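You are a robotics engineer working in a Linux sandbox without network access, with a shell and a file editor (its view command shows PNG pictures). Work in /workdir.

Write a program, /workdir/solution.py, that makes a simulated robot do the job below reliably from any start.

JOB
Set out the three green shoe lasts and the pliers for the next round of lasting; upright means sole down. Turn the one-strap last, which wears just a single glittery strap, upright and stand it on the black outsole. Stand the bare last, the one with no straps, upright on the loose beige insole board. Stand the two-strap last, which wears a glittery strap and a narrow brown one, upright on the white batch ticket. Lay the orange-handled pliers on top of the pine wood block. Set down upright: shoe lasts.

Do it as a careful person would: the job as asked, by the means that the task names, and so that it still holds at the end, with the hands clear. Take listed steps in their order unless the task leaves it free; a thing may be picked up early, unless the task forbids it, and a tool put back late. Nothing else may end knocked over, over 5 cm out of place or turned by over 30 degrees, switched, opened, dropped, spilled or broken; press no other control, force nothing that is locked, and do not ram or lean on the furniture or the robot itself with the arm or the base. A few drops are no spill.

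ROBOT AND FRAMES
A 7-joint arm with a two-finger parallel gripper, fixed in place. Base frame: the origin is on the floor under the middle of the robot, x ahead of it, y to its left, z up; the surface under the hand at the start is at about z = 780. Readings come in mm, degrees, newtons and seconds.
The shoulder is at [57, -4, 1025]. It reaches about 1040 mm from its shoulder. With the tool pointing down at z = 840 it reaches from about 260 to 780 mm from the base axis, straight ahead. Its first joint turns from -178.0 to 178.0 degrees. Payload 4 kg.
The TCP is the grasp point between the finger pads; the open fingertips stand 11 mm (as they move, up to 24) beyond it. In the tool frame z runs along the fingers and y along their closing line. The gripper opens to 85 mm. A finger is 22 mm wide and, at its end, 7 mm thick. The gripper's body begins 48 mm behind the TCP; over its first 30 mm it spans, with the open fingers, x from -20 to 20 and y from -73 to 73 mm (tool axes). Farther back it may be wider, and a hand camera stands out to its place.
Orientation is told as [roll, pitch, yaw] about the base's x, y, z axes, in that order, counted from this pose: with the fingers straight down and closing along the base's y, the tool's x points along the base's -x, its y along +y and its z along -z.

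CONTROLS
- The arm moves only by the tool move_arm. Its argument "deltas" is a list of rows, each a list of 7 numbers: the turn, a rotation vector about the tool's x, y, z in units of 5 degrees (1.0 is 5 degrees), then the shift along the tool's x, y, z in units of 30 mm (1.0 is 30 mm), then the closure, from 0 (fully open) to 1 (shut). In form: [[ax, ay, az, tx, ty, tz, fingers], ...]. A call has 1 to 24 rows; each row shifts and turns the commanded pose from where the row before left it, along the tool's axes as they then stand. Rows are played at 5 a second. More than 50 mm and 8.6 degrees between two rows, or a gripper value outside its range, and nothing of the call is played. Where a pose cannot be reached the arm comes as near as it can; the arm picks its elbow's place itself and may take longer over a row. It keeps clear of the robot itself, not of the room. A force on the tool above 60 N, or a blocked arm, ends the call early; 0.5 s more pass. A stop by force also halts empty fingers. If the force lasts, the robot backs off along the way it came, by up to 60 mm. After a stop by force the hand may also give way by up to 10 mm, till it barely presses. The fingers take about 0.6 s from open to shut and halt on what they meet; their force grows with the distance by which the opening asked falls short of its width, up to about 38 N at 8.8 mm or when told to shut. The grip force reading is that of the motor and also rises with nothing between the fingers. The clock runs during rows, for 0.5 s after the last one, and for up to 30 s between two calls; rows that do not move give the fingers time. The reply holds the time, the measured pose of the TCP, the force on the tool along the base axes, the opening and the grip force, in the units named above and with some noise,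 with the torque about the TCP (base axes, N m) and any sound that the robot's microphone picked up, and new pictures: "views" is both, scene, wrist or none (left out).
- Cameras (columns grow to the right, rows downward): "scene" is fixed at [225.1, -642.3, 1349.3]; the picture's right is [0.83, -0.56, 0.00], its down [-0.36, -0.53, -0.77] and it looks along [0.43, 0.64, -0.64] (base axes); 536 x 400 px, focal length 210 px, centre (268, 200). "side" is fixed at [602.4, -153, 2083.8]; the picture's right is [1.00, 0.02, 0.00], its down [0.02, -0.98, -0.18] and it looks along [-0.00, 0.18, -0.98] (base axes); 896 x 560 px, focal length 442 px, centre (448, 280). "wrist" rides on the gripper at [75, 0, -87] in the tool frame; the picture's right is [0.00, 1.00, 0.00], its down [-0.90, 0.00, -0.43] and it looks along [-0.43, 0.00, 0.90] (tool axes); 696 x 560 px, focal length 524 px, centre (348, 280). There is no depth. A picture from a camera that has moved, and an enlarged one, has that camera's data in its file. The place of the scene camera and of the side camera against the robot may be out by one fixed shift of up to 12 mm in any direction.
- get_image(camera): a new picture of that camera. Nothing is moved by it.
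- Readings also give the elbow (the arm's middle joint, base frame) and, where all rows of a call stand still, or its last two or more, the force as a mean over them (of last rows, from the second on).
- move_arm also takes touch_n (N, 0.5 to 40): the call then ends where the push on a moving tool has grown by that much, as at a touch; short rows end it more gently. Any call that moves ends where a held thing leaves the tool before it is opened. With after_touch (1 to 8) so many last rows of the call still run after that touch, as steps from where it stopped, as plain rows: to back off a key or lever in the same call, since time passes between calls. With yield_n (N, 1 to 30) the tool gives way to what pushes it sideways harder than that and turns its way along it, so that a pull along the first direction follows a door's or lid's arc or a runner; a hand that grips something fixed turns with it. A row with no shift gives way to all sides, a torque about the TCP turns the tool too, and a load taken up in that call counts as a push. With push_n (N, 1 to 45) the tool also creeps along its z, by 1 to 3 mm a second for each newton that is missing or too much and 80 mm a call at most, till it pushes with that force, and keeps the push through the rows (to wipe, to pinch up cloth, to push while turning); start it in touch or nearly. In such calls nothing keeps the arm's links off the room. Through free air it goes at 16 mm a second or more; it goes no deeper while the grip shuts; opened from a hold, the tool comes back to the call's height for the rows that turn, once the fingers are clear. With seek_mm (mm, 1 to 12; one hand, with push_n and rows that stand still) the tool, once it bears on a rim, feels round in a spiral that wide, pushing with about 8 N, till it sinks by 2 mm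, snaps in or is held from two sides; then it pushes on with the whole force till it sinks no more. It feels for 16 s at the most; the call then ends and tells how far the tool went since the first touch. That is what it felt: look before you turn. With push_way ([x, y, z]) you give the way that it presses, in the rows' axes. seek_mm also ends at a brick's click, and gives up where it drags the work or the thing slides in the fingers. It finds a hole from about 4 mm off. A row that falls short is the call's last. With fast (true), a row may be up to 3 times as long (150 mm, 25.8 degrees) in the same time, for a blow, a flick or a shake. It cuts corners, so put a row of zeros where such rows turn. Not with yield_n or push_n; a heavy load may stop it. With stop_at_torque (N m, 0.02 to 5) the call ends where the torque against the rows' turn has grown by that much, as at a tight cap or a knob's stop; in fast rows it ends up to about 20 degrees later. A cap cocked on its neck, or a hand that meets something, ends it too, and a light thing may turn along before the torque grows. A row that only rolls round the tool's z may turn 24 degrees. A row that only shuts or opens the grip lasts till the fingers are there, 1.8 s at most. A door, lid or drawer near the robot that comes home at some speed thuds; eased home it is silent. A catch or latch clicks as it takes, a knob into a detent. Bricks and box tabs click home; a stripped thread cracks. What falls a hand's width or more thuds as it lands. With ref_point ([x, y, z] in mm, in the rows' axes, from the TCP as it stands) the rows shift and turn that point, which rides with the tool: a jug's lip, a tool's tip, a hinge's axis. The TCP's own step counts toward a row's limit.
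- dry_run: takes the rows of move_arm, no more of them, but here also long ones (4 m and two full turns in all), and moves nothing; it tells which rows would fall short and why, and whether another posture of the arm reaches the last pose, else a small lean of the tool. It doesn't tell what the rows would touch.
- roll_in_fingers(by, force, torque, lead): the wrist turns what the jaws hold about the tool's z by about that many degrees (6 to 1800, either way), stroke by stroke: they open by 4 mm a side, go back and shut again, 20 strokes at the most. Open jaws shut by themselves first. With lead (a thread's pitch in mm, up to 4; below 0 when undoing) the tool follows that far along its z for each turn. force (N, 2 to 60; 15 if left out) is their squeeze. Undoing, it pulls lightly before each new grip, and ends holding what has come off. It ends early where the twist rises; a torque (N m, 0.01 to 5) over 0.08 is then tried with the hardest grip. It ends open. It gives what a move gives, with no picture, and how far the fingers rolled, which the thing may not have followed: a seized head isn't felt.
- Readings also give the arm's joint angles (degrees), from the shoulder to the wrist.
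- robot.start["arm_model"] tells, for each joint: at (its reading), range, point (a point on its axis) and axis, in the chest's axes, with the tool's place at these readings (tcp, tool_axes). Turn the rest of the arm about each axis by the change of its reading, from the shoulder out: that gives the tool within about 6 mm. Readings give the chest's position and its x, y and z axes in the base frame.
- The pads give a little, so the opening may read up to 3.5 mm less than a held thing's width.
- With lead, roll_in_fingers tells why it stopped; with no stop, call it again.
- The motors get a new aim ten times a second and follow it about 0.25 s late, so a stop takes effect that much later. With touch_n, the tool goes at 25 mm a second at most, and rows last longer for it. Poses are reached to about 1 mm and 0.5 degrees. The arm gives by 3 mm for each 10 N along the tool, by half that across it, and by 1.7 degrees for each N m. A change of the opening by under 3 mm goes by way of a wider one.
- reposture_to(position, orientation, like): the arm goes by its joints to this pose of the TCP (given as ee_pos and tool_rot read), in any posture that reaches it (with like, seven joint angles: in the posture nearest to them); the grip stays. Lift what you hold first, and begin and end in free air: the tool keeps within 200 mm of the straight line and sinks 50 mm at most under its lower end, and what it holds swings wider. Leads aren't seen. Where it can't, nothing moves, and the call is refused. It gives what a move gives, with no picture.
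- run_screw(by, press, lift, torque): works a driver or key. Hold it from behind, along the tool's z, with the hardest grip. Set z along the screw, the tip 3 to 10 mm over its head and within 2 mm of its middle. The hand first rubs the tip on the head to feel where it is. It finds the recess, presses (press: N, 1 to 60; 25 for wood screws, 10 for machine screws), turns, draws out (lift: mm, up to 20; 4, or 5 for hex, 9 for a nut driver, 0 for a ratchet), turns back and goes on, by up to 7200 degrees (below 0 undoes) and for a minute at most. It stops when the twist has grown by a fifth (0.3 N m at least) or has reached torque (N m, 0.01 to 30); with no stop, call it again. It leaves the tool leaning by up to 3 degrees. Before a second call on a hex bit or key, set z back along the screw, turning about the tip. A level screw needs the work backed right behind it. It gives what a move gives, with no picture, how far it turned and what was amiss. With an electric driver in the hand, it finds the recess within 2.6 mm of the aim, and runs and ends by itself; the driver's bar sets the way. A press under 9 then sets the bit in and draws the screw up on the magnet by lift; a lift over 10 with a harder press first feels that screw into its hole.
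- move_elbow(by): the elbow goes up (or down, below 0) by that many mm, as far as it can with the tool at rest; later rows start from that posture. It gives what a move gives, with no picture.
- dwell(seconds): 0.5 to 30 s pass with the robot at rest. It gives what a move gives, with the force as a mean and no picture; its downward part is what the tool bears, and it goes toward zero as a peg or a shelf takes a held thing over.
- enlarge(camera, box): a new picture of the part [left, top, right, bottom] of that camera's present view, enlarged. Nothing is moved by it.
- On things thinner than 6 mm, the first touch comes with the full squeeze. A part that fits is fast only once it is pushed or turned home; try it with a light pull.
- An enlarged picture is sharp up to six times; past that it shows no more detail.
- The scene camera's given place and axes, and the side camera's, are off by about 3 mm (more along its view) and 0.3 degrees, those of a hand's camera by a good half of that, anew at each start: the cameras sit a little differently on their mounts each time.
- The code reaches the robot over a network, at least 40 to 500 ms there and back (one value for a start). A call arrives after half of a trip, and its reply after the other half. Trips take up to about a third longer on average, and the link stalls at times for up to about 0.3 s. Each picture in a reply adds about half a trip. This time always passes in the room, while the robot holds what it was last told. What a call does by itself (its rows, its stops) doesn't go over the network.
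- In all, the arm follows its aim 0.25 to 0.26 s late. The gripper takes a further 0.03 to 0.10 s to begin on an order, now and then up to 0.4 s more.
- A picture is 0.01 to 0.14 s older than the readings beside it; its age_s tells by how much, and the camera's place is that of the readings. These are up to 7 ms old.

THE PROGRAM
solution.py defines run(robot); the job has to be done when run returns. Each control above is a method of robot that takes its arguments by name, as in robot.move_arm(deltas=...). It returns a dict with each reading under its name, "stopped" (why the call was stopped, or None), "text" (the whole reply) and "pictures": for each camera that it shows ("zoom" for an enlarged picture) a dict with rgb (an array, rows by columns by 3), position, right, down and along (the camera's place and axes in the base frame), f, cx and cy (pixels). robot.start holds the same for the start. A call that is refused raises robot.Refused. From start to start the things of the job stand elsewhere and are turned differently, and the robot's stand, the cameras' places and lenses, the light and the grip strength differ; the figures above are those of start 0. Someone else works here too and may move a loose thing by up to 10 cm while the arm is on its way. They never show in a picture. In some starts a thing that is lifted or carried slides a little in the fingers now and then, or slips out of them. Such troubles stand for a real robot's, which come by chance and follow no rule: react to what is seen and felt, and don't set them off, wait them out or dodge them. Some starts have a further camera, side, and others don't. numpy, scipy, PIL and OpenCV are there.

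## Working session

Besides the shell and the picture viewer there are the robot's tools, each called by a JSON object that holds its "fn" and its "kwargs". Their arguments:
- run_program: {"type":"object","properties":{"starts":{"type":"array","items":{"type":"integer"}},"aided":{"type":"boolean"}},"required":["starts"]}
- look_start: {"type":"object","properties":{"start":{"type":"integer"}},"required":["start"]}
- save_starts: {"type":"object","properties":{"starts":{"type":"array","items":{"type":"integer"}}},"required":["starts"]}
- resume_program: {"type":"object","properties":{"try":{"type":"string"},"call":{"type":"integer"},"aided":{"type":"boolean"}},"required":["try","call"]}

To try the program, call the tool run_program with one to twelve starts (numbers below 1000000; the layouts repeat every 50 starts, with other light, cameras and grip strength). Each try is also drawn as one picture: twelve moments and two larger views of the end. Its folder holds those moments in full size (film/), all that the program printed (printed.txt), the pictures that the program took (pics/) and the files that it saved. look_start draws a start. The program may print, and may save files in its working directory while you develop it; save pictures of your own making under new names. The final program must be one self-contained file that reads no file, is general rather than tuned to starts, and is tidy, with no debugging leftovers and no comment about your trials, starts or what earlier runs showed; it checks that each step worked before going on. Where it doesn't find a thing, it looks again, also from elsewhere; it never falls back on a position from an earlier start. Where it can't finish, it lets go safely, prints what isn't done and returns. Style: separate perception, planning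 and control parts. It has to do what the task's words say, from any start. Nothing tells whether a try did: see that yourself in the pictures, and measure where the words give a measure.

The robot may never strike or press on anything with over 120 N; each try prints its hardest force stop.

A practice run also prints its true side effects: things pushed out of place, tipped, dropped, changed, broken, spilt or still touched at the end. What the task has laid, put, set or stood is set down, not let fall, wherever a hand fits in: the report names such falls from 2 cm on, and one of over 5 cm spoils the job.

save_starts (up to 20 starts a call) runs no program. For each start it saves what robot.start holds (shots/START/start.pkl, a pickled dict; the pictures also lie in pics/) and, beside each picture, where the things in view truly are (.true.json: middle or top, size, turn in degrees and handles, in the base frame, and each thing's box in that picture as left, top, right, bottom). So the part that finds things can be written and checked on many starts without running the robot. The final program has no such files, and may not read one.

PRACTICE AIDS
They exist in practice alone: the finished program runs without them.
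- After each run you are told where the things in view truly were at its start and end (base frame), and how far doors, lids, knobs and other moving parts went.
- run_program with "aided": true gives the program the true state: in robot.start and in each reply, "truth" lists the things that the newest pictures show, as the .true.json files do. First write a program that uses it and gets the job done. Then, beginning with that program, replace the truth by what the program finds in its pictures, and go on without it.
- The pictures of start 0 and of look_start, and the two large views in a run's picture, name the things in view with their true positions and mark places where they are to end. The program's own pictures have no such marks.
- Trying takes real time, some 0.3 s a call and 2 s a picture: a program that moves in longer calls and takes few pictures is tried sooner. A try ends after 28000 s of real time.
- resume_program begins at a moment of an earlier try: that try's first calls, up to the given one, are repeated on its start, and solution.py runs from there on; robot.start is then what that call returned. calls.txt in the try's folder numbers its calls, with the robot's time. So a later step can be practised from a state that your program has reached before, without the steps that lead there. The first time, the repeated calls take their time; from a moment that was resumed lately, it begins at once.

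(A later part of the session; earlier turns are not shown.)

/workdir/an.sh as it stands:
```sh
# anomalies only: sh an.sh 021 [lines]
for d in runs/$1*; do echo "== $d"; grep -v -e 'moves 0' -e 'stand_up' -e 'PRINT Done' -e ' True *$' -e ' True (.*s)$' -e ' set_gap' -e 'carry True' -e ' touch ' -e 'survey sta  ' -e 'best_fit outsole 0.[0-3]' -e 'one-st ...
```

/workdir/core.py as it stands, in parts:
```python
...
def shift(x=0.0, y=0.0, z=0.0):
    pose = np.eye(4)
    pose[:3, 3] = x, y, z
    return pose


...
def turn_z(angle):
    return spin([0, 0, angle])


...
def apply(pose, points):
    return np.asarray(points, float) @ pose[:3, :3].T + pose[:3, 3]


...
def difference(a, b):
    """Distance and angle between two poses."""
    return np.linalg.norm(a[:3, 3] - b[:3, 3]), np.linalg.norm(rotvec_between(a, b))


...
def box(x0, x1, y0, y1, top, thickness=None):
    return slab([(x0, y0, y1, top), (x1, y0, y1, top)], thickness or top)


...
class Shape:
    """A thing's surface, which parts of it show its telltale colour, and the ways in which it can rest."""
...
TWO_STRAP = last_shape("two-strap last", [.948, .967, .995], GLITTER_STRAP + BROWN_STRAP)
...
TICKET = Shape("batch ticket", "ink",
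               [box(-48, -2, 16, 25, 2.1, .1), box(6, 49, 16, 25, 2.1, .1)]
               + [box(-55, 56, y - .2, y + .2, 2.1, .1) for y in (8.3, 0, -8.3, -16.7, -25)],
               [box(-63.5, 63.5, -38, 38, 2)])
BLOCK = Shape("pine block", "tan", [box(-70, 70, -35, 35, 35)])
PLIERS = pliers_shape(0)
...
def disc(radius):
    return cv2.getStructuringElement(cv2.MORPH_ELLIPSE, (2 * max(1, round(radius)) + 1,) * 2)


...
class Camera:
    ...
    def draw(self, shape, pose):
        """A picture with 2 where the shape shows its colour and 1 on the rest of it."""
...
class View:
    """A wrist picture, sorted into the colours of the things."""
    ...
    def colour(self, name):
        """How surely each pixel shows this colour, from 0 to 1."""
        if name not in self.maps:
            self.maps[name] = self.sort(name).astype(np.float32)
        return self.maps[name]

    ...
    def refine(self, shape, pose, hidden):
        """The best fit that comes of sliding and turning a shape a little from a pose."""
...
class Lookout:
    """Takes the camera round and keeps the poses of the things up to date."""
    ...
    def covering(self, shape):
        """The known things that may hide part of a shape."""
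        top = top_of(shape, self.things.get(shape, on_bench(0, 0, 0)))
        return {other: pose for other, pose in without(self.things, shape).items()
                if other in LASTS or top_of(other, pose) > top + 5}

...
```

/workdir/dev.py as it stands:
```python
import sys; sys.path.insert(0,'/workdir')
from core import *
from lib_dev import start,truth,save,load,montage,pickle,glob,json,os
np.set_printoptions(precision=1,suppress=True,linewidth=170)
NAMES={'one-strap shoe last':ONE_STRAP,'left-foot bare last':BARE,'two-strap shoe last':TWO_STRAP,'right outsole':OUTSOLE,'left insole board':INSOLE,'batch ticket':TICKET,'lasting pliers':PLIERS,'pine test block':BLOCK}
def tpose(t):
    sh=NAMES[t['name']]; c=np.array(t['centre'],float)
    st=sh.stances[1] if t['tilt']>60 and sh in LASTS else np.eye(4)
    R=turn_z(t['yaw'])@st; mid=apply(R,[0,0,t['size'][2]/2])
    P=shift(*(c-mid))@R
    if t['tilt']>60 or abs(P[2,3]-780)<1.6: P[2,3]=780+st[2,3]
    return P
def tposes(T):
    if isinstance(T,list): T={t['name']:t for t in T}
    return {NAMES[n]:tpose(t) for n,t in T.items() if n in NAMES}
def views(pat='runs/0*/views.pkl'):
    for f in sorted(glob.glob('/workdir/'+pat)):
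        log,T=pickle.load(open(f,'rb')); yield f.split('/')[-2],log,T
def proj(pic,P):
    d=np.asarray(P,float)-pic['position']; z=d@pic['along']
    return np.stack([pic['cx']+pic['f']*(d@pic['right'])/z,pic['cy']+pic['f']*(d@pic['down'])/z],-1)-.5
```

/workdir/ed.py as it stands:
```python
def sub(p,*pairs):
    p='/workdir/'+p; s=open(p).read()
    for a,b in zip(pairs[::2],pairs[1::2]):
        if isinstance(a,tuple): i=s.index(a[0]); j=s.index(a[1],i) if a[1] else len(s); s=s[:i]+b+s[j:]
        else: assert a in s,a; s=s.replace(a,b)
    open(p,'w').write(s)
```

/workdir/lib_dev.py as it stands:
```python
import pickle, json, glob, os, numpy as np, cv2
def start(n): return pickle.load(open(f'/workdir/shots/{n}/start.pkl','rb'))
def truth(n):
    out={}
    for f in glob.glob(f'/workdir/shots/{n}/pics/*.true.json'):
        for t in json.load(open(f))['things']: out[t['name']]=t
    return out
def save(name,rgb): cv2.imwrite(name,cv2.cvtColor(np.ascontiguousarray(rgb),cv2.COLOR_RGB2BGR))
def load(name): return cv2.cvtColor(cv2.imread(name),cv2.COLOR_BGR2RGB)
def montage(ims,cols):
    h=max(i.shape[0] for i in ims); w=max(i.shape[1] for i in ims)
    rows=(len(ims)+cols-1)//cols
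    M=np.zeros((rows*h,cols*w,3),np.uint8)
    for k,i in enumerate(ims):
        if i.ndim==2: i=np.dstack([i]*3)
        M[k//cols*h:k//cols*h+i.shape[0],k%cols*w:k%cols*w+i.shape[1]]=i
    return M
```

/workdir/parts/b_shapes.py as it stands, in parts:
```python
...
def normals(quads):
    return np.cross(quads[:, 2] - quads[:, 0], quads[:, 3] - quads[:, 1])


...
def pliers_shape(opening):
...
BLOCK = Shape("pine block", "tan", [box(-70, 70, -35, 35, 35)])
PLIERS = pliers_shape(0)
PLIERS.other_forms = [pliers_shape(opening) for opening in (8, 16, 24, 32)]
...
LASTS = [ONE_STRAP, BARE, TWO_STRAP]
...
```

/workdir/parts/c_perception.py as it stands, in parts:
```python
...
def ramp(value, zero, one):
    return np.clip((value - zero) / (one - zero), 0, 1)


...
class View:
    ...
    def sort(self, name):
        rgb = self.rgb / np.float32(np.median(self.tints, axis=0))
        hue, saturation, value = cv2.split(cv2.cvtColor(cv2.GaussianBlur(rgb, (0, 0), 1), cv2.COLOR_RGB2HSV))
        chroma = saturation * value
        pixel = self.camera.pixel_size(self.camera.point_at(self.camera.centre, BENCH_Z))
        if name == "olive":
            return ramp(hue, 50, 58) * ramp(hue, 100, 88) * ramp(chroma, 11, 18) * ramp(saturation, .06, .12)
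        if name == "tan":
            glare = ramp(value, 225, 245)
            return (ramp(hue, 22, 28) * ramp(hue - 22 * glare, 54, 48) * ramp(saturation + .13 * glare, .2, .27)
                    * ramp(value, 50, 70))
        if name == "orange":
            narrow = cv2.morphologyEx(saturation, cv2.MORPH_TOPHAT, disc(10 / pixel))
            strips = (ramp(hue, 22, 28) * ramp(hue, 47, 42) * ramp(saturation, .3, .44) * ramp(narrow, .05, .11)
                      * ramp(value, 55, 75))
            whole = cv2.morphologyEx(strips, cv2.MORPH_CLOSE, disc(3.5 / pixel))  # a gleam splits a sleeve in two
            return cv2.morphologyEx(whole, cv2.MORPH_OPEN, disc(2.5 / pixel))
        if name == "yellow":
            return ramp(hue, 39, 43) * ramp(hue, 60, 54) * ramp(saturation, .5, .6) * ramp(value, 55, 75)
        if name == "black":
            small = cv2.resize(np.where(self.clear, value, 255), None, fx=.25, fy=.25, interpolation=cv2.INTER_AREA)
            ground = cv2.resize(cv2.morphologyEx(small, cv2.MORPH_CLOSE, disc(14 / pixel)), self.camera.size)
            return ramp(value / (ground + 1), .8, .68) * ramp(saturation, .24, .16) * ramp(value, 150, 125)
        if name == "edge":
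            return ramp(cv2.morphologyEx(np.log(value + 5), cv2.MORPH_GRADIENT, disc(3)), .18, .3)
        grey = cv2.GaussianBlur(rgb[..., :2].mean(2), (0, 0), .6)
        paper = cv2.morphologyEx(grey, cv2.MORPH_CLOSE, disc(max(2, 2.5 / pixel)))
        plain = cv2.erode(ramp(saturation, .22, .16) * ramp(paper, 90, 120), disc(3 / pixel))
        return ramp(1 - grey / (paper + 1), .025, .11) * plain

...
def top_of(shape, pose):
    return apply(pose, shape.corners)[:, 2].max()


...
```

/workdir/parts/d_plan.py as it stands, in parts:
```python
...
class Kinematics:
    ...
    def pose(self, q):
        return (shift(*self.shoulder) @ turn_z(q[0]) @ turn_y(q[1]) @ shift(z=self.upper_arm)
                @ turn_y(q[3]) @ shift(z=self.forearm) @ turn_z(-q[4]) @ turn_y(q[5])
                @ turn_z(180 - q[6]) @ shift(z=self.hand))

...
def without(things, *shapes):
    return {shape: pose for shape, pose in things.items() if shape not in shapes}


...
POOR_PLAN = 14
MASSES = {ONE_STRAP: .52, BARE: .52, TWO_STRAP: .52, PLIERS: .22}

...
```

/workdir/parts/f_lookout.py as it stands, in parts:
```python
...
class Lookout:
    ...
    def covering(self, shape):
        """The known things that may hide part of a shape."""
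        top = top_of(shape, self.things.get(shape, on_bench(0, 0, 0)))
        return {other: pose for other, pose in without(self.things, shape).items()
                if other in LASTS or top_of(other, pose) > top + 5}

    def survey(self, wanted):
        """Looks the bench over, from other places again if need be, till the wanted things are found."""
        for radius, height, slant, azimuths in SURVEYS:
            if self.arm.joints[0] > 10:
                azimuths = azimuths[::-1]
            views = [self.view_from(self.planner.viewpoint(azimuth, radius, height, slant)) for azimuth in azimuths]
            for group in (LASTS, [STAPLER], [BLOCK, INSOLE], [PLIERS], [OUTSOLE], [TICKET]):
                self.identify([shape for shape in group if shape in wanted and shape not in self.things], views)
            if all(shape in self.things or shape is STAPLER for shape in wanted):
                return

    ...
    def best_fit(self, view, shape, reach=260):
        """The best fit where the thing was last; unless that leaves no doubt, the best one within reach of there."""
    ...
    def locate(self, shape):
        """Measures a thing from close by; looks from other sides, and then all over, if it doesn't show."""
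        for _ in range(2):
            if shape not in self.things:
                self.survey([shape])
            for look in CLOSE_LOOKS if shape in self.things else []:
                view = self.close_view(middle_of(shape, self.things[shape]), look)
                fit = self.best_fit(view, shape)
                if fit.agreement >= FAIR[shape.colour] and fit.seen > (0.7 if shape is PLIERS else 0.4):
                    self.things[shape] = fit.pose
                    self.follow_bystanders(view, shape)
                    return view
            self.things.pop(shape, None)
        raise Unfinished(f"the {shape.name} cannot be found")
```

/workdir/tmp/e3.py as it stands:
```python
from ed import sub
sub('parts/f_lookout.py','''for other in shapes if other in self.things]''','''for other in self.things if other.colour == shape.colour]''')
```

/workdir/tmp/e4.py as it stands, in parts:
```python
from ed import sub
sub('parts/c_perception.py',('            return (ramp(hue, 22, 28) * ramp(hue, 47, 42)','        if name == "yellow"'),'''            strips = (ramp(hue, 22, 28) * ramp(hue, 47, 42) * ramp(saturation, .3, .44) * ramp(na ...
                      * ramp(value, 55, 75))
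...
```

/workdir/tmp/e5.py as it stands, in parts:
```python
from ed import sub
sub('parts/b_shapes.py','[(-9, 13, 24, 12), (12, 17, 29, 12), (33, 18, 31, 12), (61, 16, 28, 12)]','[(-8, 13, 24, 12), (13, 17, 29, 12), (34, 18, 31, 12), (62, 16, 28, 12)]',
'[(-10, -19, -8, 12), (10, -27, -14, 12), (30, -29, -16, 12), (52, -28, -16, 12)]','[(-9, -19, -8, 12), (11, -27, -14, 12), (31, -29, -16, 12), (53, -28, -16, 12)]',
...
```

{"fn": "run_program", "kwargs": {"starts": [71,57,68,26,28], "aided": true}}

```text
start 71: the program ran to its end; ended at 325 s after 128 calls; force stops 0; side effects: none; picture: runs/033_start71/film.png
truly, at the start (base frame, mm): one-strap shoe last middle [731.0, 388.0, 812.0], turned -116.0 degrees; right outsole middle [398.0, 136.0, 782.0], turned 168.0 degrees; left-foot bare last middle [500.0, 688.0, 830.0], turned 57.0 degrees; left insole board middle [180.0, 446.0, 804.0], turned -89.0 degrees; two-strap shoe last middle [488.0, 475.0, 832.0], turned 43.0 degrees; batch ticket middle [584.0, 172.0, 781.0], turned -45.0 degrees; lasting pliers middle [608.0, 13.0, 787.0], turned 46.0 degrees; pine test block middle [865.0, 158.0, 797.0], turned 101.0 degrees
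truly, at the end (base frame, mm): one-strap shoe last middle [397.0, 141.0, 836.0], turned 168.0 degrees; right outsole middle [398.0, 136.0, 782.0], turned 168.0 degrees; left-foot bare last middle [177.0, 451.0, 834.0], turned -89.0 degrees; left insole board middle [180.0, 446.0, 804.0], turned -88.0 degrees; two-strap shoe last middle [595.0, 172.0, 834.0], turned -15.0 degrees; batch ticket middle [584.0, 172.0, 781.0], turned -45.0 degrees; lasting pliers middle [861.0, 161.0, 821.0], turned -139.0 degrees; pine test block middle [866.0, 158.0, 797.0], turned 101.0 degrees; pliers handle middle [872.0, 153.0, 821.0], turned to -0.0 degrees (shut 0.0, open 32.0); air stapler middle [858.0, -212.0, 801.0], turned 144.0 degrees
truly, parts that move: pliers handle turns from 0 (shut) to 32 (open) degrees: 1.5 at the start, -0 to 1.5 on the way, -0 at the end; stand pin turns from 0 (shut) to 360 (open) degrees: 0 at the start, 0 to 0 on the way, 0 at the end; stand wing screw turns from 0 (shut) to 180 (open) degrees: 0 at the start, 0 to 0 on the way, 0 at the end
Done: the three lasts and the pliers are set out.

start 57: the program ran to its end; ended at 361 s after 144 calls; force stops 0; side effects: none; picture: runs/033_start57/film.png
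truly, at the start (base frame, mm): one-strap shoe last middle [731.0, 389.0, 812.0], turned -116.0 degrees; right outsole middle [400.0, 143.0, 782.0], turned 173.0 degrees; left-foot bare last middle [531.0, 761.0, 830.0], turned 30.0 degrees; left insole board middle [85.0, 581.0, 804.0], turned -147.0 degrees; two-strap shoe last middle [615.0, 560.0, 832.0], turned 63.0 degrees; batch ticket middle [584.0, 173.0, 781.0], turned -45.0 degrees; lasting pliers middle [651.0, -57.0, 787.0], turned -63.0 degrees; pine test block middle [829.0, 169.0, 797.0], turned -121.0 degrees
truly, at the end (base frame, mm): one-strap shoe last middle [400.0, 145.0, 836.0], turned 174.0 degrees; right outsole middle [400.0, 143.0, 782.0], turned 173.0 degrees; left-foot bare last middle [82.0, 582.0, 835.0], turned -148.0 degrees; left insole board middle [85.0, 580.0, 804.0], turned -147.0 degrees; two-strap shoe last middle [577.0, 183.0, 833.0], turned 134.0 degrees; batch ticket middle [584.0, 173.0, 781.0], turned -45.0 degrees; lasting pliers middle [819.0, 162.0, 822.0], turned -122.0 degrees; pine test block middle [829.0, 169.0, 797.0], turned -121.0 degrees; pliers handle middle [832.0, 158.0, 821.0], turned to 0.0 degrees (shut 0.0, open 32.0); air stapler middle [858.0, -211.0, 801.0], turned 144.0 degrees
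truly, parts that move: pliers handle turns from 0 (shut) to 32 (open) degrees: 1.5 at the start, -0 to 1.5 on the way, 0 at the end; magazine cover slides from 0 (shut) to 105 (open) mm: 0 at the start, 0 to 0 on the way, 0 at the end; stand pin turns from 0 (shut) to 360 (open) degrees: 0 at the start, 0 to 0 on the way, 0 at the end; stand wing screw turns from 0 (shut) to 180 (open) degrees: 0 at the start, 0 to 0 on the way, 0 at the end
Done: the three lasts and the pliers are set out.

start 68: the program ran to its end; ended at 343 s after 132 calls; force stops 0; side effects: none; picture: runs/033_start68/film.png
truly, at the start (base frame, mm): one-strap shoe last middle [671.0, -519.0, 812.0], turned 154.0 degrees; right outsole middle [502.0, -206.0, 782.0], turned -56.0 degrees; left-foot bare last middle [914.0, -208.0, 830.0], turned -63.0 degrees; left insole board middle [899.0, 218.0, 804.0], turned -13.0 degrees; two-strap shoe last middle [754.0, -334.0, 832.0], turned -61.0 degrees; batch ticket middle [422.0, -364.0, 781.0], turned 143.0 degrees; lasting pliers middle [215.0, -443.0, 787.0], turned 172.0 degrees; pine test block middle [479.0, -752.0, 797.0], turned -168.0 degrees
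truly, at the end (base frame, mm): one-strap shoe last middle [498.0, -208.0, 836.0], turned -55.0 degrees; right outsole middle [502.0, -206.0, 782.0], turned -56.0 degrees; left-foot bare last middle [898.0, 218.0, 834.0], turned -14.0 degrees; left insole board middle [900.0, 218.0, 804.0], turned -13.0 degrees; two-strap shoe last middle [433.0, -371.0, 833.0], turned -37.0 degrees; batch ticket middle [423.0, -364.0, 781.0], turned 143.0 degrees; lasting pliers middle [470.0, -748.0, 822.0], turned 148.0 degrees; pine test block middle [479.0, -752.0, 797.0], turned -168.0 degrees; pliers handle middle [466.0, -760.0, 821.0], turned to -0.0 degrees (shut 0.0, open 32.0); air stapler middle [71.0, -646.0, 801.0], turned 54.0 degrees; safety foot middle [130.0, -736.0, 796.0], slid to -0.0 (shut 0.0, open 5.0); stapler trigger middle [91.0, -667.0, 800.0], turned to -0.0 degrees (shut 0.0, open 24.0); medium heel band middle [667.0, -790.0, 804.0]
truly, parts that move: pliers handle turns from 0 (shut) to 32 (open) degrees: 1.5 at the start, -0 to 1.5 on the way, -0 at the end; safety foot slides from 0 (shut) to 5 (open) mm: -0 at the start, -0 to -0 on the way, -0 at the end; stapler trigger turns from 0 (shut) to 24 (open) degrees: -0 at the start, -0 to -0 on the way, -0 at the end; magazine cover slides from 0 (shut) to 105 (open) mm: 0 at the start, 0 to 0 on the way, 0 at the end; stand pin turns from 0 (shut) to 360 (open) degrees: 0 at the start, 0 to 0 on the way, 0 at the end
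Done: the three lasts and the pliers are set out.

start 26: the program ran to its end; ended at 393 s after 135 calls; force stops 0; side effects: none; picture: runs/033_start26/film.png
truly, at the start (base frame, mm): one-strap shoe last middle [842.0, 107.0, 812.0], turned -161.0 degrees; right outsole middle [396.0, 118.0, 782.0], turned -90.0 degrees; left-foot bare last middle [701.0, 486.0, 830.0], turned -179.0 degrees; left insole board middle [455.0, 618.0, 804.0], turned -100.0 degrees; two-strap shoe last middle [743.0, 276.0, 832.0], turned -3.0 degrees; batch ticket middle [531.0, 163.0, 781.0], turned 136.0 degrees; lasting pliers middle [679.0, -113.0, 787.0], turned -43.0 degrees; pine test block middle [885.0, -161.0, 797.0], turned -144.0 degrees; pliers handle middle [686.0, -100.0, 786.0], turned to 1.5 degrees (shut 0.0, open 32.0); air stapler middle [507.0, -406.0, 801.0], turned 99.0 degrees
truly, at the end (base frame, mm): one-strap shoe last middle [398.0, 117.0, 836.0], turned -90.0 degrees; right outsole middle [396.0, 118.0, 782.0], turned -90.0 degrees; left-foot bare last middle [455.0, 613.0, 836.0], turned -101.0 degrees; left insole board middle [455.0, 618.0, 804.0], turned -100.0 degrees; two-strap shoe last middle [541.0, 157.0, 833.0], turned -44.0 degrees; batch ticket middle [533.0, 162.0, 781.0], turned 136.0 degrees; lasting pliers middle [876.0, -161.0, 822.0], turned 174.0 degrees; pine test block middle [885.0, -161.0, 797.0], turned -144.0 degrees; pliers handle middle [878.0, -174.0, 821.0], turned to 0.0 degrees (shut 0.0, open 32.0)
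truly, parts that move: pliers handle turns from 0 (shut) to 32 (open) degrees: 1.5 at the start, -0 to 1.5 on the way, 0 at the end; stapler trigger turns from 0 (shut) to 24 (open) degrees: -0 at the start, -0 to -0 on the way, -0 at the end; safety foot slides from 0 (shut) to 5 (open) mm: -0 at the start, -0 to -0 on the way, -0 at the end; magazine cover slides from 0 (shut) to 105 (open) mm: 0 at the start, 0 to 0 on the way, 0 at the end
Done: the three lasts and the pliers are set out.

start 28: the program ran to its end; ended at 328 s after 136 calls; force stops 0; side effects: none; picture: runs/033_start28/film.png
truly, at the start (base frame, mm): one-strap shoe last middle [660.0, 530.0, 812.0], turned -116.0 degrees; right outsole middle [309.0, 243.0, 782.0], turned -43.0 degrees; left-foot bare last middle [243.0, 825.0, 830.0], turned 108.0 degrees; left insole board middle [48.0, 604.0, 804.0], turned -95.0 degrees; two-strap shoe last middle [214.0, 466.0, 832.0], turned -152.0 degrees; batch ticket middle [395.0, 400.0, 781.0], turned 96.0 degrees; lasting pliers middle [528.0, 68.0, 787.0], turned -135.0 degrees; pine test block middle [804.0, 360.0, 797.0], turned -8.0 degrees
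truly, at the end (base frame, mm): one-strap shoe last middle [307.0, 242.0, 836.0], turned -42.0 degrees; right outsole middle [309.0, 243.0, 782.0], turned -43.0 degrees; left-foot bare last middle [50.0, 602.0, 834.0], turned -95.0 degrees; left insole board middle [48.0, 601.0, 804.0], turned -95.0 degrees; two-strap shoe last middle [395.0, 408.0, 833.0], turned 97.0 degrees; batch ticket middle [395.0, 400.0, 781.0], turned 96.0 degrees; lasting pliers middle [795.0, 361.0, 822.0], turned -173.0 degrees; pine test block middle [804.0, 360.0, 797.0], turned -8.0 degrees; pliers handle middle [800.0, 349.0, 821.0], turned to 0.0 degrees (shut 0.0, open 32.0); air stapler middle [787.0, -70.0, 801.0], turned 144.0 degrees
truly, parts that move: pliers handle turns from 0 (shut) to 32 (open) degrees: 1.5 at the start, -0 to 1.5 on the way, 0 at the end; stapler trigger turns from 0 (shut) to 24 (open) degrees: -0 at the start, -0 to -0 on the way, -0 at the end; magazine cover slides from 0 (shut) to 105 (open) mm: 0 at the start, 0 to 0 on the way, 0 at the end; safety foot slides from 0 (shut) to 5 (open) mm: -0 at the start, -0 to -0 on the way, -0 at the end; staple carton flap turns from 0 (shut) to 88 (open) degrees: 86 at the start, 86 to 86 on the way, 86 at the end; stand pin turns from 0 (shut) to 360 (open) degrees: 0 at the start, 0 to 0 on the way, 0 at the end
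Done: the three lasts and the pliers are set out.
```

```bash
cd /workdir && sh an.sh 033 14; grep -h -B2 'pliers moves 1' runs/033*/log.txt | grep carry
```

```text
== runs/033_start26
 18  38 survey bar err [-3.2  4.3  0. ] 1; two err [ 4.  -3.5  0. ] 0; sta ; ins err [4.3 3.7 0. ] 0; bat err [-4.9  2.4  0. ] 0 (35s)
 58 167 locate bare last [706 484 780] y-178 t0 err [-5.2  1.1  0. ] 1 
128 341 best_fit pliers 0.18 seen 1.00 [876 -167 815] y177 t0 d4 (9s)
130 353 best_fit pliers 0.50 seen 1.00 [826 -169 815] y-30 t0 d51 (10s)
132 366 best_fit pliers 0.32 seen 1.00 [903 -76 780] y-161 t0 d97 (10s)
135 393 END one [1 2 4] y0 t0; bar [5 1 6] y-1 t0; two [-9 -2  0] y180 t0; pli [ 7 -5 35] y-42 t0;
== runs/033_start28
 81 206   TRUE left insole board [48, 604, 804] -95.0 -> [48, 602, 807] -95.0 5
 82 208   TRUE left insole board [48, 602, 807] -95.0 -> [48, 601, 804] -95.0 0
 87 218 set_out bare last moves 2 (6s)
136 327 END one [-1 -2  4] y1 t0; bar [-1  2  4] y0 t0; two [ 8 -1  0] y1 t0; pli [-9  0 35] y-165 t0;
== runs/033_start57
 94 240 set_out bare last moves 2 (6s)
144 360 END one [ 0 -2  4] y1 t0; bar [ 1 -3  5] y-1 t0; two [-12   2   0] y179 t0; pli [11 -5 35] y-1 t0;
== runs/033_start68
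132 342 END one [-1 -4  4] y1 t0; bar [-2  0  4] y-1 t0; two [-12   0   0] y180 t0; pli [ 8 -6 35] y-44 t0;
== runs/033_start71
 21  67 survey bar err [4.8 1.9 0. ] 0; one err [-5.3 -0.5 -0] 0; sta ; bat err [-1.7  5.   0. ] 0 (39s)
 93 243 locate two [597 176 780] y-15 t0 err [ 1.2  5.1 -2] 0 
 97 250 locate pine block [868 162 780] y101 t0 err [ 3.9 -4.1  0. ] 0 
128 324 END one [ 2 -5  4] y0 t0; bar [-5 -3  4] y-1 t0; two [8 8 2] y30 t0; pli [ 4  4 34] y120 t0;
113 295 carry True gap 39 f-2.9 
121 290 carry True gap 39 f-2.5 
128 320 carry True gap 38 f-3.1 
117 305 carry True gap 38 f-3.6 
111 287 carry True gap 39 f-2.8 
```

```bash
cd /workdir && sed -i 's/PLIERS: .22}/PLIERS: .3}/' parts/d_plan.py && cat tmp/w.py && ./py tmp/w.py 033_start26 128 128:orange 130 130:orange 132 134
```

```text
# usage: run-prefix colour n n n ... : picture + colour map with the true outlines
from dev import *
d=glob.glob('runs/'+sys.argv[1])[0]; V=pickle.load(open(d+'/pictures.pkl','rb')); ims=[]
g=[]; [View(v[1]['wrist'],v[3],g) for v in V[:8]]
for a in sys.argv[2:]:
    n,col=(a.split(':')+[None])[:2]; n,pics,T,gap=min(V,key=lambda v:abs(v[0]-int(n))); v=View(pics['wrist'],gap,g)
    im=np.uint8(np.clip(255*(v.rgb/255)**.8,0,255)); cv2.putText(im,str(n),(5,30),0,1,(255,255,0),2); ims.append(im)
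    if col: ims.append(np.uint8(255*v.colour(col)*v.clear+60*~v.clear))
save('tmp/m.png',montage([cv2.resize(i,(300,241),interpolation=cv2.INTER_AREA) for i in ims],min(6,len(ims))))
```

View /workdir/tmp/m.png

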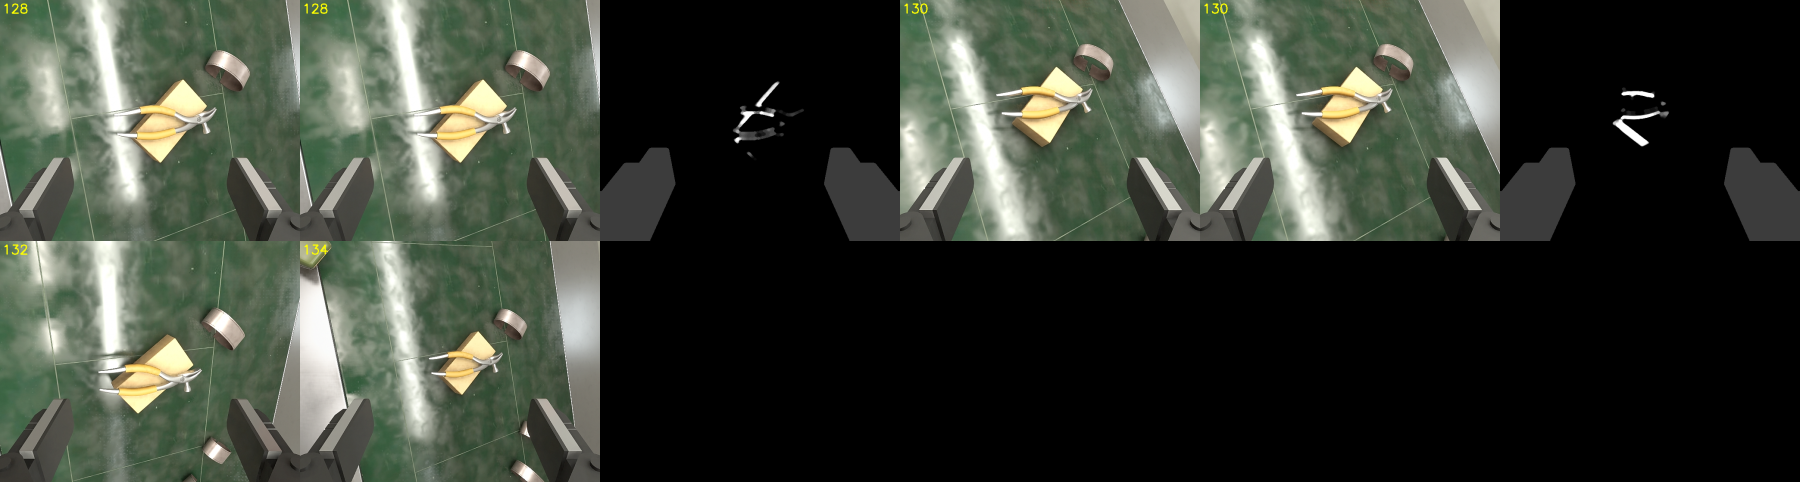

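```bash
cd /workdir && cat tmp/pb.py; cat > tmp/pd.py <<'E'
# dataset of close views of pliers and block
from dev import *
D=[]
for f in sorted(glob.glob('runs/0[2-9]*/pictures.pkl')):
    V=pickle.load(open(f,'rb')); g=[]; T={}; seen=set()
    if not V or not V[0][2]: continue
    for v in V[:8]: View(v[1]['wrist'],v[3],g)
    for n,pics,tr,gap in V:
        T.update({t['name']:t for t in tr}); P=tposes(T); p=pics['wrist']
        if len(P)<8 or T['lasting pliers']['tilt']>10: continue
        for sh in (PLIERS,BLOCK):
            u=proj(p,P[sh][:3,3]); d=np.linalg.norm(P[sh][:3,3]-p['position'])
            if abs(u[0]-348)<70 and 130<u[1]<330 and 350<d<560:
                D.append((f.split('/')[1],n,sh is PLIERS,{k:np.array(x) if k=='rgb' else x for k,x in p.items()},gap,g,dict(T)))
pickle.dump(D,open('tmp/pd.pkl','wb')); print(len(D),sum(d[2] for d in D))
E
./py tmp/pd.py
```

```text
# rectified crops of the pliers + orange map
from dev import *
def cases(pat):
  for d in [f[:-13] for f in sorted(glob.glob('runs/'+pat+'/pictures.pkl'))]:
    V=pickle.load(open(d+'/pictures.pkl','rb')); g=[]; [View(v[1]['wrist'],v[3],g) for v in V[:8]]; T={}; got={}
    for n,pics,t,gap in V:
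        T.update({x['name']:x for x in t or []})
        if 'lasting pliers' not in T: continue
        P=tpose(T['lasting pliers']); pic=pics['wrist']; uv=proj(pic,P[:3,3]); dist=np.linalg.norm(pic['position']-P[:3,3])
        if abs(uv[0]-348)<70 and abs(uv[1]-280)<70 and 340<dist<450: got.setdefault(P[2,3]>800,(n,View(pic,gap,g),P,tposes(T)))
    for k,v in got.items(): yield (d[5:],k)+v
if __name__=='__main__':
  C=list(cases('0[12][16]*')); pickle.dump([(c[0],c[1],c[2],c[3],c[4],{k.name:p for k,p in c[5].items()}) for c in C],open('tmp/pb.pkl','wb'))
  ims=[]
  for name,on,n,v,P,T in C:
    f=v.refine(PLIERS,P,{}); print(name,on,n,'%.2f'%f.agreement,(inverse(P)@f.pose)[:2,3],end=' | ')
    if not on: continue
    xs,ys=np.meshgrid(np.arange(-40,90,.6),np.arange(50,-50,-.6)); uv=v.camera.project(apply(P,np.stack([xs,ys,0*xs+8],-1))).astype(np.float32)
    R=lambda a:cv2.remap(a,uv[...,0],uv[...,1],cv2.INTER_LINEAR)
    h,s,val=cv2.split(cv2.cvtColor(cv2.GaussianBlur(v.rgb/np.float32(np.median(v.tints,0)),(0,0),1),cv2.COLOR_RGB2HSV))
    g=lambda a:np.uint8(np.clip(R(a),0,255))[...,None].repeat(3,2)
    ims.append(np.vstack([np.uint8(R(v.rgb)),g(255*s),g(255*v.colour('orange'))]))
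  save('tmp/m.png',np.hstack(ims))
269 127
```

```bash
cd /workdir && cat > tmp/pe.py <<'E'
from dev import *
from tmp.s import Pool
import core
D=pickle.load(open('tmp/pd.pkl','rb'))
def one(d):
    name,n,isp,p,gap,g,T=d; P=tposes(T); v=View(p,gap,list(g)); L=Lookout(None,None); L.things.update(P); sh=PLIERS if isp else BLOCK
    if isp and T['lasting pliers']['centre'][2]>810: P[PLIERS][2,3]=815
    f=v.refine(sh,P[sh],L.covering(sh)); e=difference(f.pose,P[sh])
    return name,n,isp,P[PLIERS][2,3]>800,f.agreement,f.seen,e[0],e[1]
if __name__=='__main__':
    with Pool(2) as p: R=p.map(one,D)
    for isp in (1,0):
      for on in (0,1):
        r=[x for x in R if x[2]==isp and x[3]==on]; a=np.array([x[4:] for x in r])
        print('pliers' if isp else 'block','on' if on else 'off',len(r),'agree',np.percentile(a[:,0],[0,10,50]).round(2).tolist(),'seen',a[:,1].min().round(2),'err',np.percentile(a[:,2],[50,90,100]),np.percentile(a[:,3],[50,90,100]))
        print('   ',*['%s:%d %.2f'%(x[0].replace('_start','/'),x[1],x[4]) for x in sorted(r,key=lambda x:x[4])[:7]])
E
OMP_NUM_THREADS=1 ./py tmp/pe.py; ./py tmp/w.py 027_start17 122:tan 126:tan 145:orange
```

```text
pliers off 50 agree [0.69, 0.77, 0.78] seen 1.0 err [1.6 3.2 5.5] [1.1 1.9 2.3]
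    027/23:40 0.69 021/0:19 0.74 021/0:97 0.74 027/23:135 0.76 021/8:99 0.76 021/10:95 0.77 022/5:18 0.77
pliers on 77 agree [0.23, 0.58, 0.74] seen 1.0 err [1.6 3.6 8.6] [ 0.9  2.3 14.1]
    033/26:128 0.23 033/26:132 0.30 033/26:130 0.33 026/11:117 0.34 027/17:145 0.37 022/11:490 0.38 021/19:112 0.57
block off 65 agree [0.15, 0.9, 0.97] seen 1.0 err [1.3 4.1 5.5] [0.4 0.8 2.1]
    027/17:21 0.15 027/17:122 0.18 027/17:126 0.23 027/17:19 0.30 026/7:127 0.74 027/17:124 0.83 026/11:96 0.89
block on 77 agree [0.78, 0.9, 0.95] seen 0.41 err [1.7 4.5 5.3] [0.5 1.2 2. ]
    021/19:110 0.78 021/19:140 0.79 027/17:145 0.81 033/26:132 0.86 022/3:321 0.89 022/3:209 0.89 026/3:122 0.89
```

View /workdir/tmp/m.png

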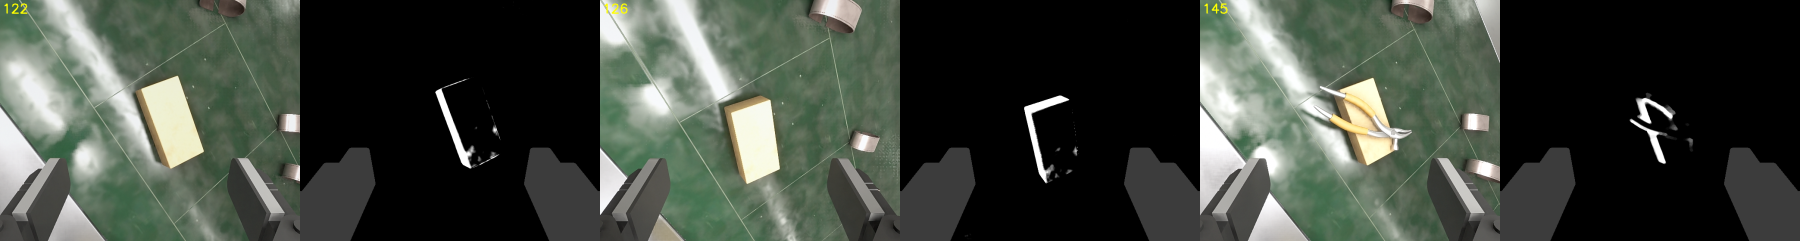

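```bash
cd /workdir && cat > tmp/pf.py <<'E'
from dev import *
D=pickle.load(open('tmp/pd.pkl','rb')); done=set()
for name,n,isp,p,gap,g,T in D:
    key=name.split('start')[1]
    if T['lasting pliers']['centre'][2]<810 and not (name,n) in (('027_start17',122),('026_start7',127)) or key in done or (not isp and T['lasting pliers']['centre'][2]>810): continue
    if isp: done.add(key)
    P=tposes(T); v=View(p,gap,list(g)); t=np.median(g,0); dp=v.camera.draw(PLIERS,P[PLIERS]); db=v.camera.draw(Shape('b','tan',[box(-70,70,-35,35,35,.1)]),P[BLOCK])
    def st(m):
        if m.sum()<5: return ''
        c=np.median(v.rgb[m],0); h=cv2.cvtColor(np.float32([[c/t]]),cv2.COLOR_RGB2HSV)[0,0]; return '%s h%d s%.2f'%(c.astype(int),h[0],h[1])
    top=(cv2.erode(db,disc(6))>0)&~(cv2.dilate(dp,disc(8))>0)
    if np.median(v.rgb[top][:,0])>225: print(key,n,t.round(2).tolist(),'top',st(top),'sleeve',st(cv2.erode(np.uint8(dp==2),disc(3))>0) if isp else '')
E
./py tmp/pf.py
```

```text
19 110 [1.0399999618530273, 1.0, 0.9599999785423279] top [231 206 155] h44 s0.28 sleeve [233 196 112] h44 s0.48
11 260 [0.9800000190734863, 1.0, 1.0099999904632568] top [255 243 190] h45 s0.28 sleeve [255 226 132] h44 s0.50
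2 118 [0.9900000095367432, 1.0199999809265137, 0.9900000095367432] top [229 201 143] h36 s0.37 sleeve [211 164  79] h36 s0.62
4 656 [1.059999942779541, 1.0, 0.9399999976158142] top [253 215 152] h42 s0.32 sleeve [251 190  95] h39 s0.57
5 114 [1.059999942779541, 1.0199999809265137, 0.9200000166893005] top [237 193 129] h36 s0.37 sleeve [201 147  73] h35 s0.58
7 127 [0.9900000095367432, 1.0, 1.0099999904632568] top [235 210 158] h39 s0.34 sleeve [234 193 109] h39 s0.54
9 111 [1.0199999809265137, 1.0099999904632568, 0.9599999785423279] top [231 196 140] h35 s0.36 sleeve [223 172  84] h37 s0.60
15 118 [0.9800000190734863, 1.0, 1.0199999809265137] top [228 196 145] h35 s0.39 sleeve [225 177  91] h37 s0.61
18 140 [1.0700000524520874, 1.0099999904632568, 0.9200000166893005] top [253 207 141] h37 s0.35 sleeve [241 178  86] h37 s0.58
12 115 [1.0499999523162842, 1.0, 0.949999988079071] top [237 194 137] h37 s0.36 sleeve [237 177  84] h39 s0.61
17 122 [1.0299999713897705, 1.0199999809265137, 0.949999988079071] top [236 236 197] h65 s0.11 sleeve 
17 145 [1.0299999713897705, 1.0199999809265137, 0.949999988079071] top [254 253 203] h61 s0.14 sleeve [255 233 140] h48 s0.41
22 117 [1.0399999618530273, 1.0099999904632568, 0.9399999976158142] top [242 210 149] h39 s0.32 sleeve [246 202 114] h40 s0.49
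23 155 [1.0199999809265137, 1.0099999904632568, 0.9700000286102295] top [255 228 162] h43 s0.33 sleeve [255 209 104] h42 s0.57
26 119 [1.059999942779541, 1.0299999713897705, 0.9100000262260437] top [255 241 169] h51 s0.24 sleeve [255 214 108] h43 s0.51
28 127 [1.0199999809265137, 1.0199999809265137, 0.9599999785423279] top [226 189 134] h34 s0.37 sleeve [229 176  87] h37 s0.59
68 123 [1.0, 1.0299999713897705, 0.9599999785423279] top [231 198 138] h33 s0.38 sleeve [218 170  79] h36 s0.62
71 118 [1.0299999713897705, 1.0099999904632568, 0.9700000286102295] top [243 206 146] h37 s0.36 sleeve [231 176  90] h37 s0.59
```

```bash
cd /workdir && cat > tmp/e.py <<'E'
from ed import sub
sub('parts/c_perception.py',
('        if name == "tan":','            whole = '),
'''        glare = ramp(value / max(225, np.percentile(value, 99.9)), .9, .97)  # overexposed, warm colours turn pale yellow
        if name == "tan":
            uncorrected = 1 - self.rgb[..., 2] / (self.rgb[..., :2].min(2) + 1)
            pale = glare * ramp(hue, 78, 70) * ramp(saturation, .05, .09) * ramp(uncorrected, .08, .13)
            return ramp(hue, 22, 28) * np.maximum(pale, ramp(hue, 54, 48) * ramp(saturation, .2, .27) * ramp(value, 50, 70))
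        if name == "orange":
            narrow = cv2.morphologyEx(saturation, cv2.MORPH_TOPHAT, disc(10 / pixel))
            strips = (ramp(hue, 22, 28) * ramp(hue - 10 * glare, 47, 42) * ramp(saturation + .05 * glare, .3, .44)
                      * ramp(narrow, .05, .11) * ramp(value, 55, 75))
''')
sub('parts/b_shapes.py','PLIERS = pliers_shape(0)','BLOCK_SIDES = Shape("sides of the block", "tan", [BLOCK.quads[BLOCK.normals[:, 2] == 0]])\nPLIERS = pliers_shape(0)')
sub('parts/f_lookout.py',
('        return {other: pose for other, pose in without(self.things, shape).items()','    def survey'),
'''        hidden = {other: pose for other, pose in without(self.things, shape).items()
                  if other in LASTS or top_of(other, pose) > top + 5}
        if shape is PLIERS and BLOCK in self.things:  # in the shade, they look like its handles
            hidden[BLOCK_SIDES] = self.things[BLOCK]
        return hidden

''',
'(0.7 if shape is PLIERS else 0.4)','(0.55 if shape is PLIERS else 0.4)')
sub('tmp/pe.py','f=v.refine(sh,P[sh],L.covering(sh)); e=','''rng=np.random.default_rng(n); L.things[BLOCK]=P[BLOCK]@shift(*rng.normal(0,2,2)); L.things[sh]=P[sh]@shift(*rng.normal(0,3,2))@turn_z(rng.normal(0,2))
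    f=L.best_fit(v,sh); f=f._replace(pose=f.pose@turn_z(180)) if sh is BLOCK and difference(f.pose,P[sh])[1]>90 else f; e=''',
"a[:,1].min().round(2)","np.percentile(a[:,1],[0,10]).round(2).tolist()")
E
PYTHONPATH=. python tmp/e.py; time OMP_NUM_THREADS=1 ./py tmp/pe.py
```

```text
pliers off 50 agree [0.69, 0.77, 0.79] seen [1.0, 1.0] err [1.7 3.2 5.5] [0.9 1.9 2.8]
    027/23:40 0.69 021/0:19 0.74 021/0:97 0.74 027/23:135 0.76 021/8:99 0.76 021/8:115 0.77 033/71:95 0.77
pliers on 77 agree [0.21, 0.71, 0.77] seen [0.66, 0.72] err [2.  4.  5.3] [ 1.2  2.4 12.8]
    033/26:128 0.21 033/26:132 0.24 033/26:130 0.35 027/17:145 0.60 027/17:147 0.64 021/24:114 0.67 021/24:122 0.69
block off 65 agree [0.15, 0.33, 0.96] seen [1.0, 1.0] err [ 1.4  4.2 10.5] [0.4 1.  9.7]
    027/17:21 0.15 027/17:126 0.22 033/26:101 0.26 022/4:280 0.32 027/17:124 0.33 022/4:388 0.33 027/17:122 0.33
block on 77 agree [0.41, 0.8, 0.95] seen [0.4, 0.43] err [1.7 4.4 6.3] [0.4 1.3 7.5]
    033/26:132 0.41 033/26:128 0.45 033/26:130 0.46 033/26:119 0.59 027/17:145 0.62 027/17:155 0.66 027/17:147 0.70
real	1m21.931s
user	2m21.629s
sys	0m8.898s
```

```bash
cd /workdir && cat > tmp/e.py <<'E'
from ed import sub
sub('parts/c_perception.py',
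'        glare = ramp(value / max(225, np.percentile(value, 99.9)), .9, .97)  # overexposed, warm colours turn pale yellow\n',
'''        red = cv2.GaussianBlur(self.rgb[..., 0], (0, 0), 1)
        glare = ramp(red / max(225, np.percentile(red, 99.5)), .9, .97)  # overexposed, warm colours turn pale yellow
''')
E
PYTHONPATH=. python tmp/e.py; time OMP_NUM_THREADS=1 ./py tmp/pe.py;  ./py tmp/w.py 033_start26 128:tan 128:orange 130:orange
```

```text
pliers off 50 agree [0.69, 0.77, 0.79] seen [1.0, 1.0] err [1.7 3.2 5.5] [0.9 1.9 2.8]
    027/23:40 0.69 021/0:19 0.74 021/0:97 0.74 027/23:135 0.76 021/8:99 0.76 021/8:115 0.77 033/71:95 0.77
pliers on 77 agree [0.66, 0.71, 0.76] seen [0.66, 0.73] err [2. 4. 5.] [1.2 2.3 4.3]
    027/17:147 0.66 021/24:114 0.67 021/24:122 0.69 027/23:155 0.69 033/26:128 0.70 021/8:134 0.71 022/1:116 0.71
block off 65 agree [0.17, 0.93, 0.97] seen [1.0, 1.0] err [1.4 4.1 8. ] [0.4 0.9 8.2]
    027/17:21 0.17 027/17:126 0.28 027/17:19 0.53 026/11:96 0.71 027/17:122 0.90 026/3:96 0.93 021/8:117 0.93
block on 77 agree [0.89, 0.91, 0.95] seen [0.4, 0.43] err [1.7 4.3 5. ] [0.5 1.2 1.8]
    033/26:132 0.89 022/3:209 0.89 022/3:321 0.89 026/3:122 0.90 021/8:134 0.90 026/3:114 0.90 022/1:108 0.91
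real	1m6.244s
user	1m40.389s
sys	0m10.694s
```

View /workdir/tmp/m.png

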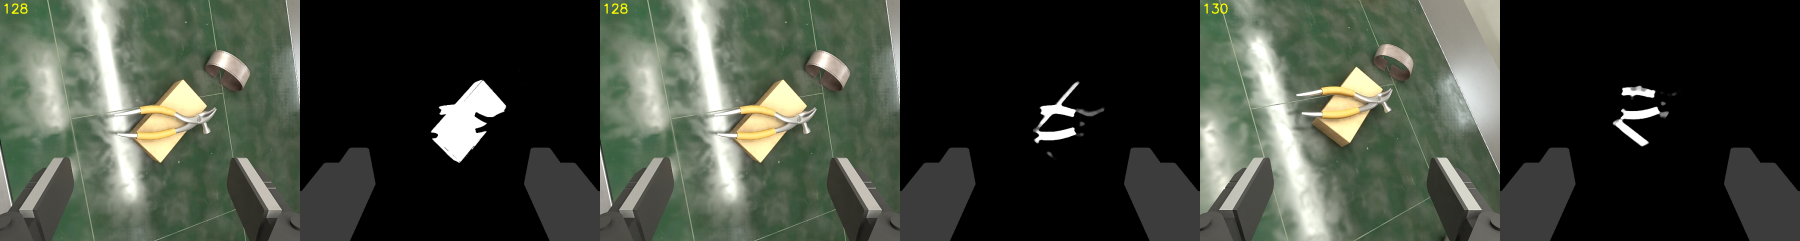

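```bash
cd /workdir && cat > tmp/pf.py <<'E'
from dev import *
D=pickle.load(open('tmp/pd.pkl','rb'))
for name,n,isp,p,gap,g,T in D:
    if (name,n) not in (('027_start17',21),('027_start17',126),('027_start17',19),('026_start11',96)): continue
    P=tposes(T); v=View(p,gap,list(g)); t=np.median(g,0); db=v.camera.draw(Shape('b','tan',[box(-70,70,-35,35,35,.1)]),P[BLOCK])
    c=np.median(v.rgb[cv2.erode(db,disc(6))>0],0); h=cv2.cvtColor(np.float32([[c/t]]),cv2.COLOR_RGB2HSV)[0,0]
    r=cv2.GaussianBlur(v.rgb,(0,0),1); print(name,n,c,h[0],h[1],np.percentile(r[...,0],99.5),r.reshape(-1,3).max(0))
E
./py tmp/pf.py
```

```text
026_start11 96 [255. 255. 226.] 51.247368 0.14223905 254.93819 [255. 255. 255.]
027_start17 19 [255. 255. 223.] 68.40789 0.06785685 254.95845 [255. 255. 255.]
027_start17 21 [255. 255. 242.] 212.92497 0.020831412 254.95636 [255. 255. 255.]
027_start17 126 [248. 250. 226.] 88.71704 0.036423143 248.48158 [251.1 251.7 253.8]
```

```bash
cd /workdir && cat > tmp/pg.py <<'E'
from dev import *
from tmp.s import Pool
def one(f):
    V=pickle.load(open(f,'rb')); g=[]; T={}; out=[]
    if not V or not V[0][2]: return []
    for v in V[:8]: View(v[1]['wrist'],v[3],g)
    for n,pics,tr,gap in V:
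        T.update({t['name']:t for t in tr}); P=tposes(T)
        if len(P)<8 or difference(P[TWO_STRAP],P[TICKET])[0]<60: continue
        v=View(pics['wrist'],gap,list(g)); m=(v.camera.draw(TICKET,P[TICKET])>0)&v.clear
        if m.sum()>3000 and apply(v.camera.from_base,P[TICKET][:3,3])[2]>250: out.append((round(float(v.colour('tan')[m].mean()),2),f.split('/')[1],n))
    return sorted(out)[-1:]
if __name__=='__main__':
    with Pool(2) as p: R=sum(p.map(one,sorted(glob.glob('runs/0[2-9]*/pictures.pkl'))),[])
    print(len(R),sorted(R)[-8:])
E
OMP_NUM_THREADS=1 ./py tmp/pg.py; cat tmp/s3.py | head -30
```

```text
33 [(0.0, '027_start22', 77), (0.0, '027_start23', 114), (0.0, '033_start26', 80), (0.0, '033_start28', 94), (0.0, '033_start57', 98), (0.0, '033_start68', 88), (0.0, '033_start71', 79), (0.01, '022_start4', 588)]
# survey fits on the first 7 pictures of a run
from dev import *
import time
from multiprocessing import Pool
cv2.setNumThreads(1)
def one(d):
    V=pickle.load(open(d+'/pictures.pkl','rb')); g=[]; T={}
    for v in V[:12]: T.update({t['name']:t for t in v[2] or []})
    P=tposes(T); V=[View(v[1]['wrist'],v[3],g) for v in V[:7]]; known={}; s=d[5:]+' '; t0=time.time()
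    for shapes in (LASTS,[BLOCK,INSOLE],[PLIERS],[OUTSOLE],[TICKET]):
        fits=[f for v in V for sh in shapes for f in v.search(sh,known)]
        for sh in shapes:
            good=lambda f: np.linalg.norm(middle_of(sh,f.pose)-middle_of(sh,P[sh]))<20 and (sh in(BLOCK,TICKET) or difference(f.pose,P[sh])[1]<20)
            a=max([f for f in fits if f.shape is sh and good(f)],key=quality,default=None); b=max([f for f in fits if f.shape is sh and not good(f)],key=quality,default=None)
            s+='|%s %s/%s'%(sh.name[:3],*['%.2f(%.1f)'%(quality(f),f.seen) if f else '-' for f in (a,b)]); known[sh]=P[sh]
    return s+' %ds'%(time.time()-t0)
if __name__=='__main__':
  with Pool(2) as p:
    for s in p.imap(one,sorted(glob.glob('runs/'+sys.argv[1]))): print(s)
```

```bash
cd /workdir && cat > tmp/mv.py <<'E'
from dev import *
for f in sorted(glob.glob('runs/0*/pictures.pkl')):
    V=pickle.load(open(f,'rb')); first={}; rep=set(); s=int(f.split('start')[1].split('/')[0])
    try: T0=truth(s%50); T0=T0 if isinstance(T0,dict) else {t['name']:t for t in T0}
    except Exception: T0={}
    for n,pics,tr,gap in V:
        for t in tr or []:
            k=t['name']
            if 'centre' not in t or 'strap' in k and 'last' not in k or 'band' in k: continue
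            first.setdefault(k,T0.get(k,t)['centre']); d=np.linalg.norm(np.subtract(first[k],t['centre']))
            if d>14 and k not in rep and (n<26 or not any(w in k for w in ('last','pliers'))): rep.add(k); print(f.split('/')[1],n,k,round(d))
E
./py tmp/mv.py | head -30; grep -h TRUE runs/0[2-9]*/log.txt | grep -v -e ticket -e insole | cut -c1-130 | head
```

```text
021_start8 97 batch ticket 22
022_start11 279 left insole board 14
146 361   TRUE two-strap shoe last [594.0, 169.0, 833.0] -43.0 -> [599.0, 174.0, 833.0] -38.0 1
```

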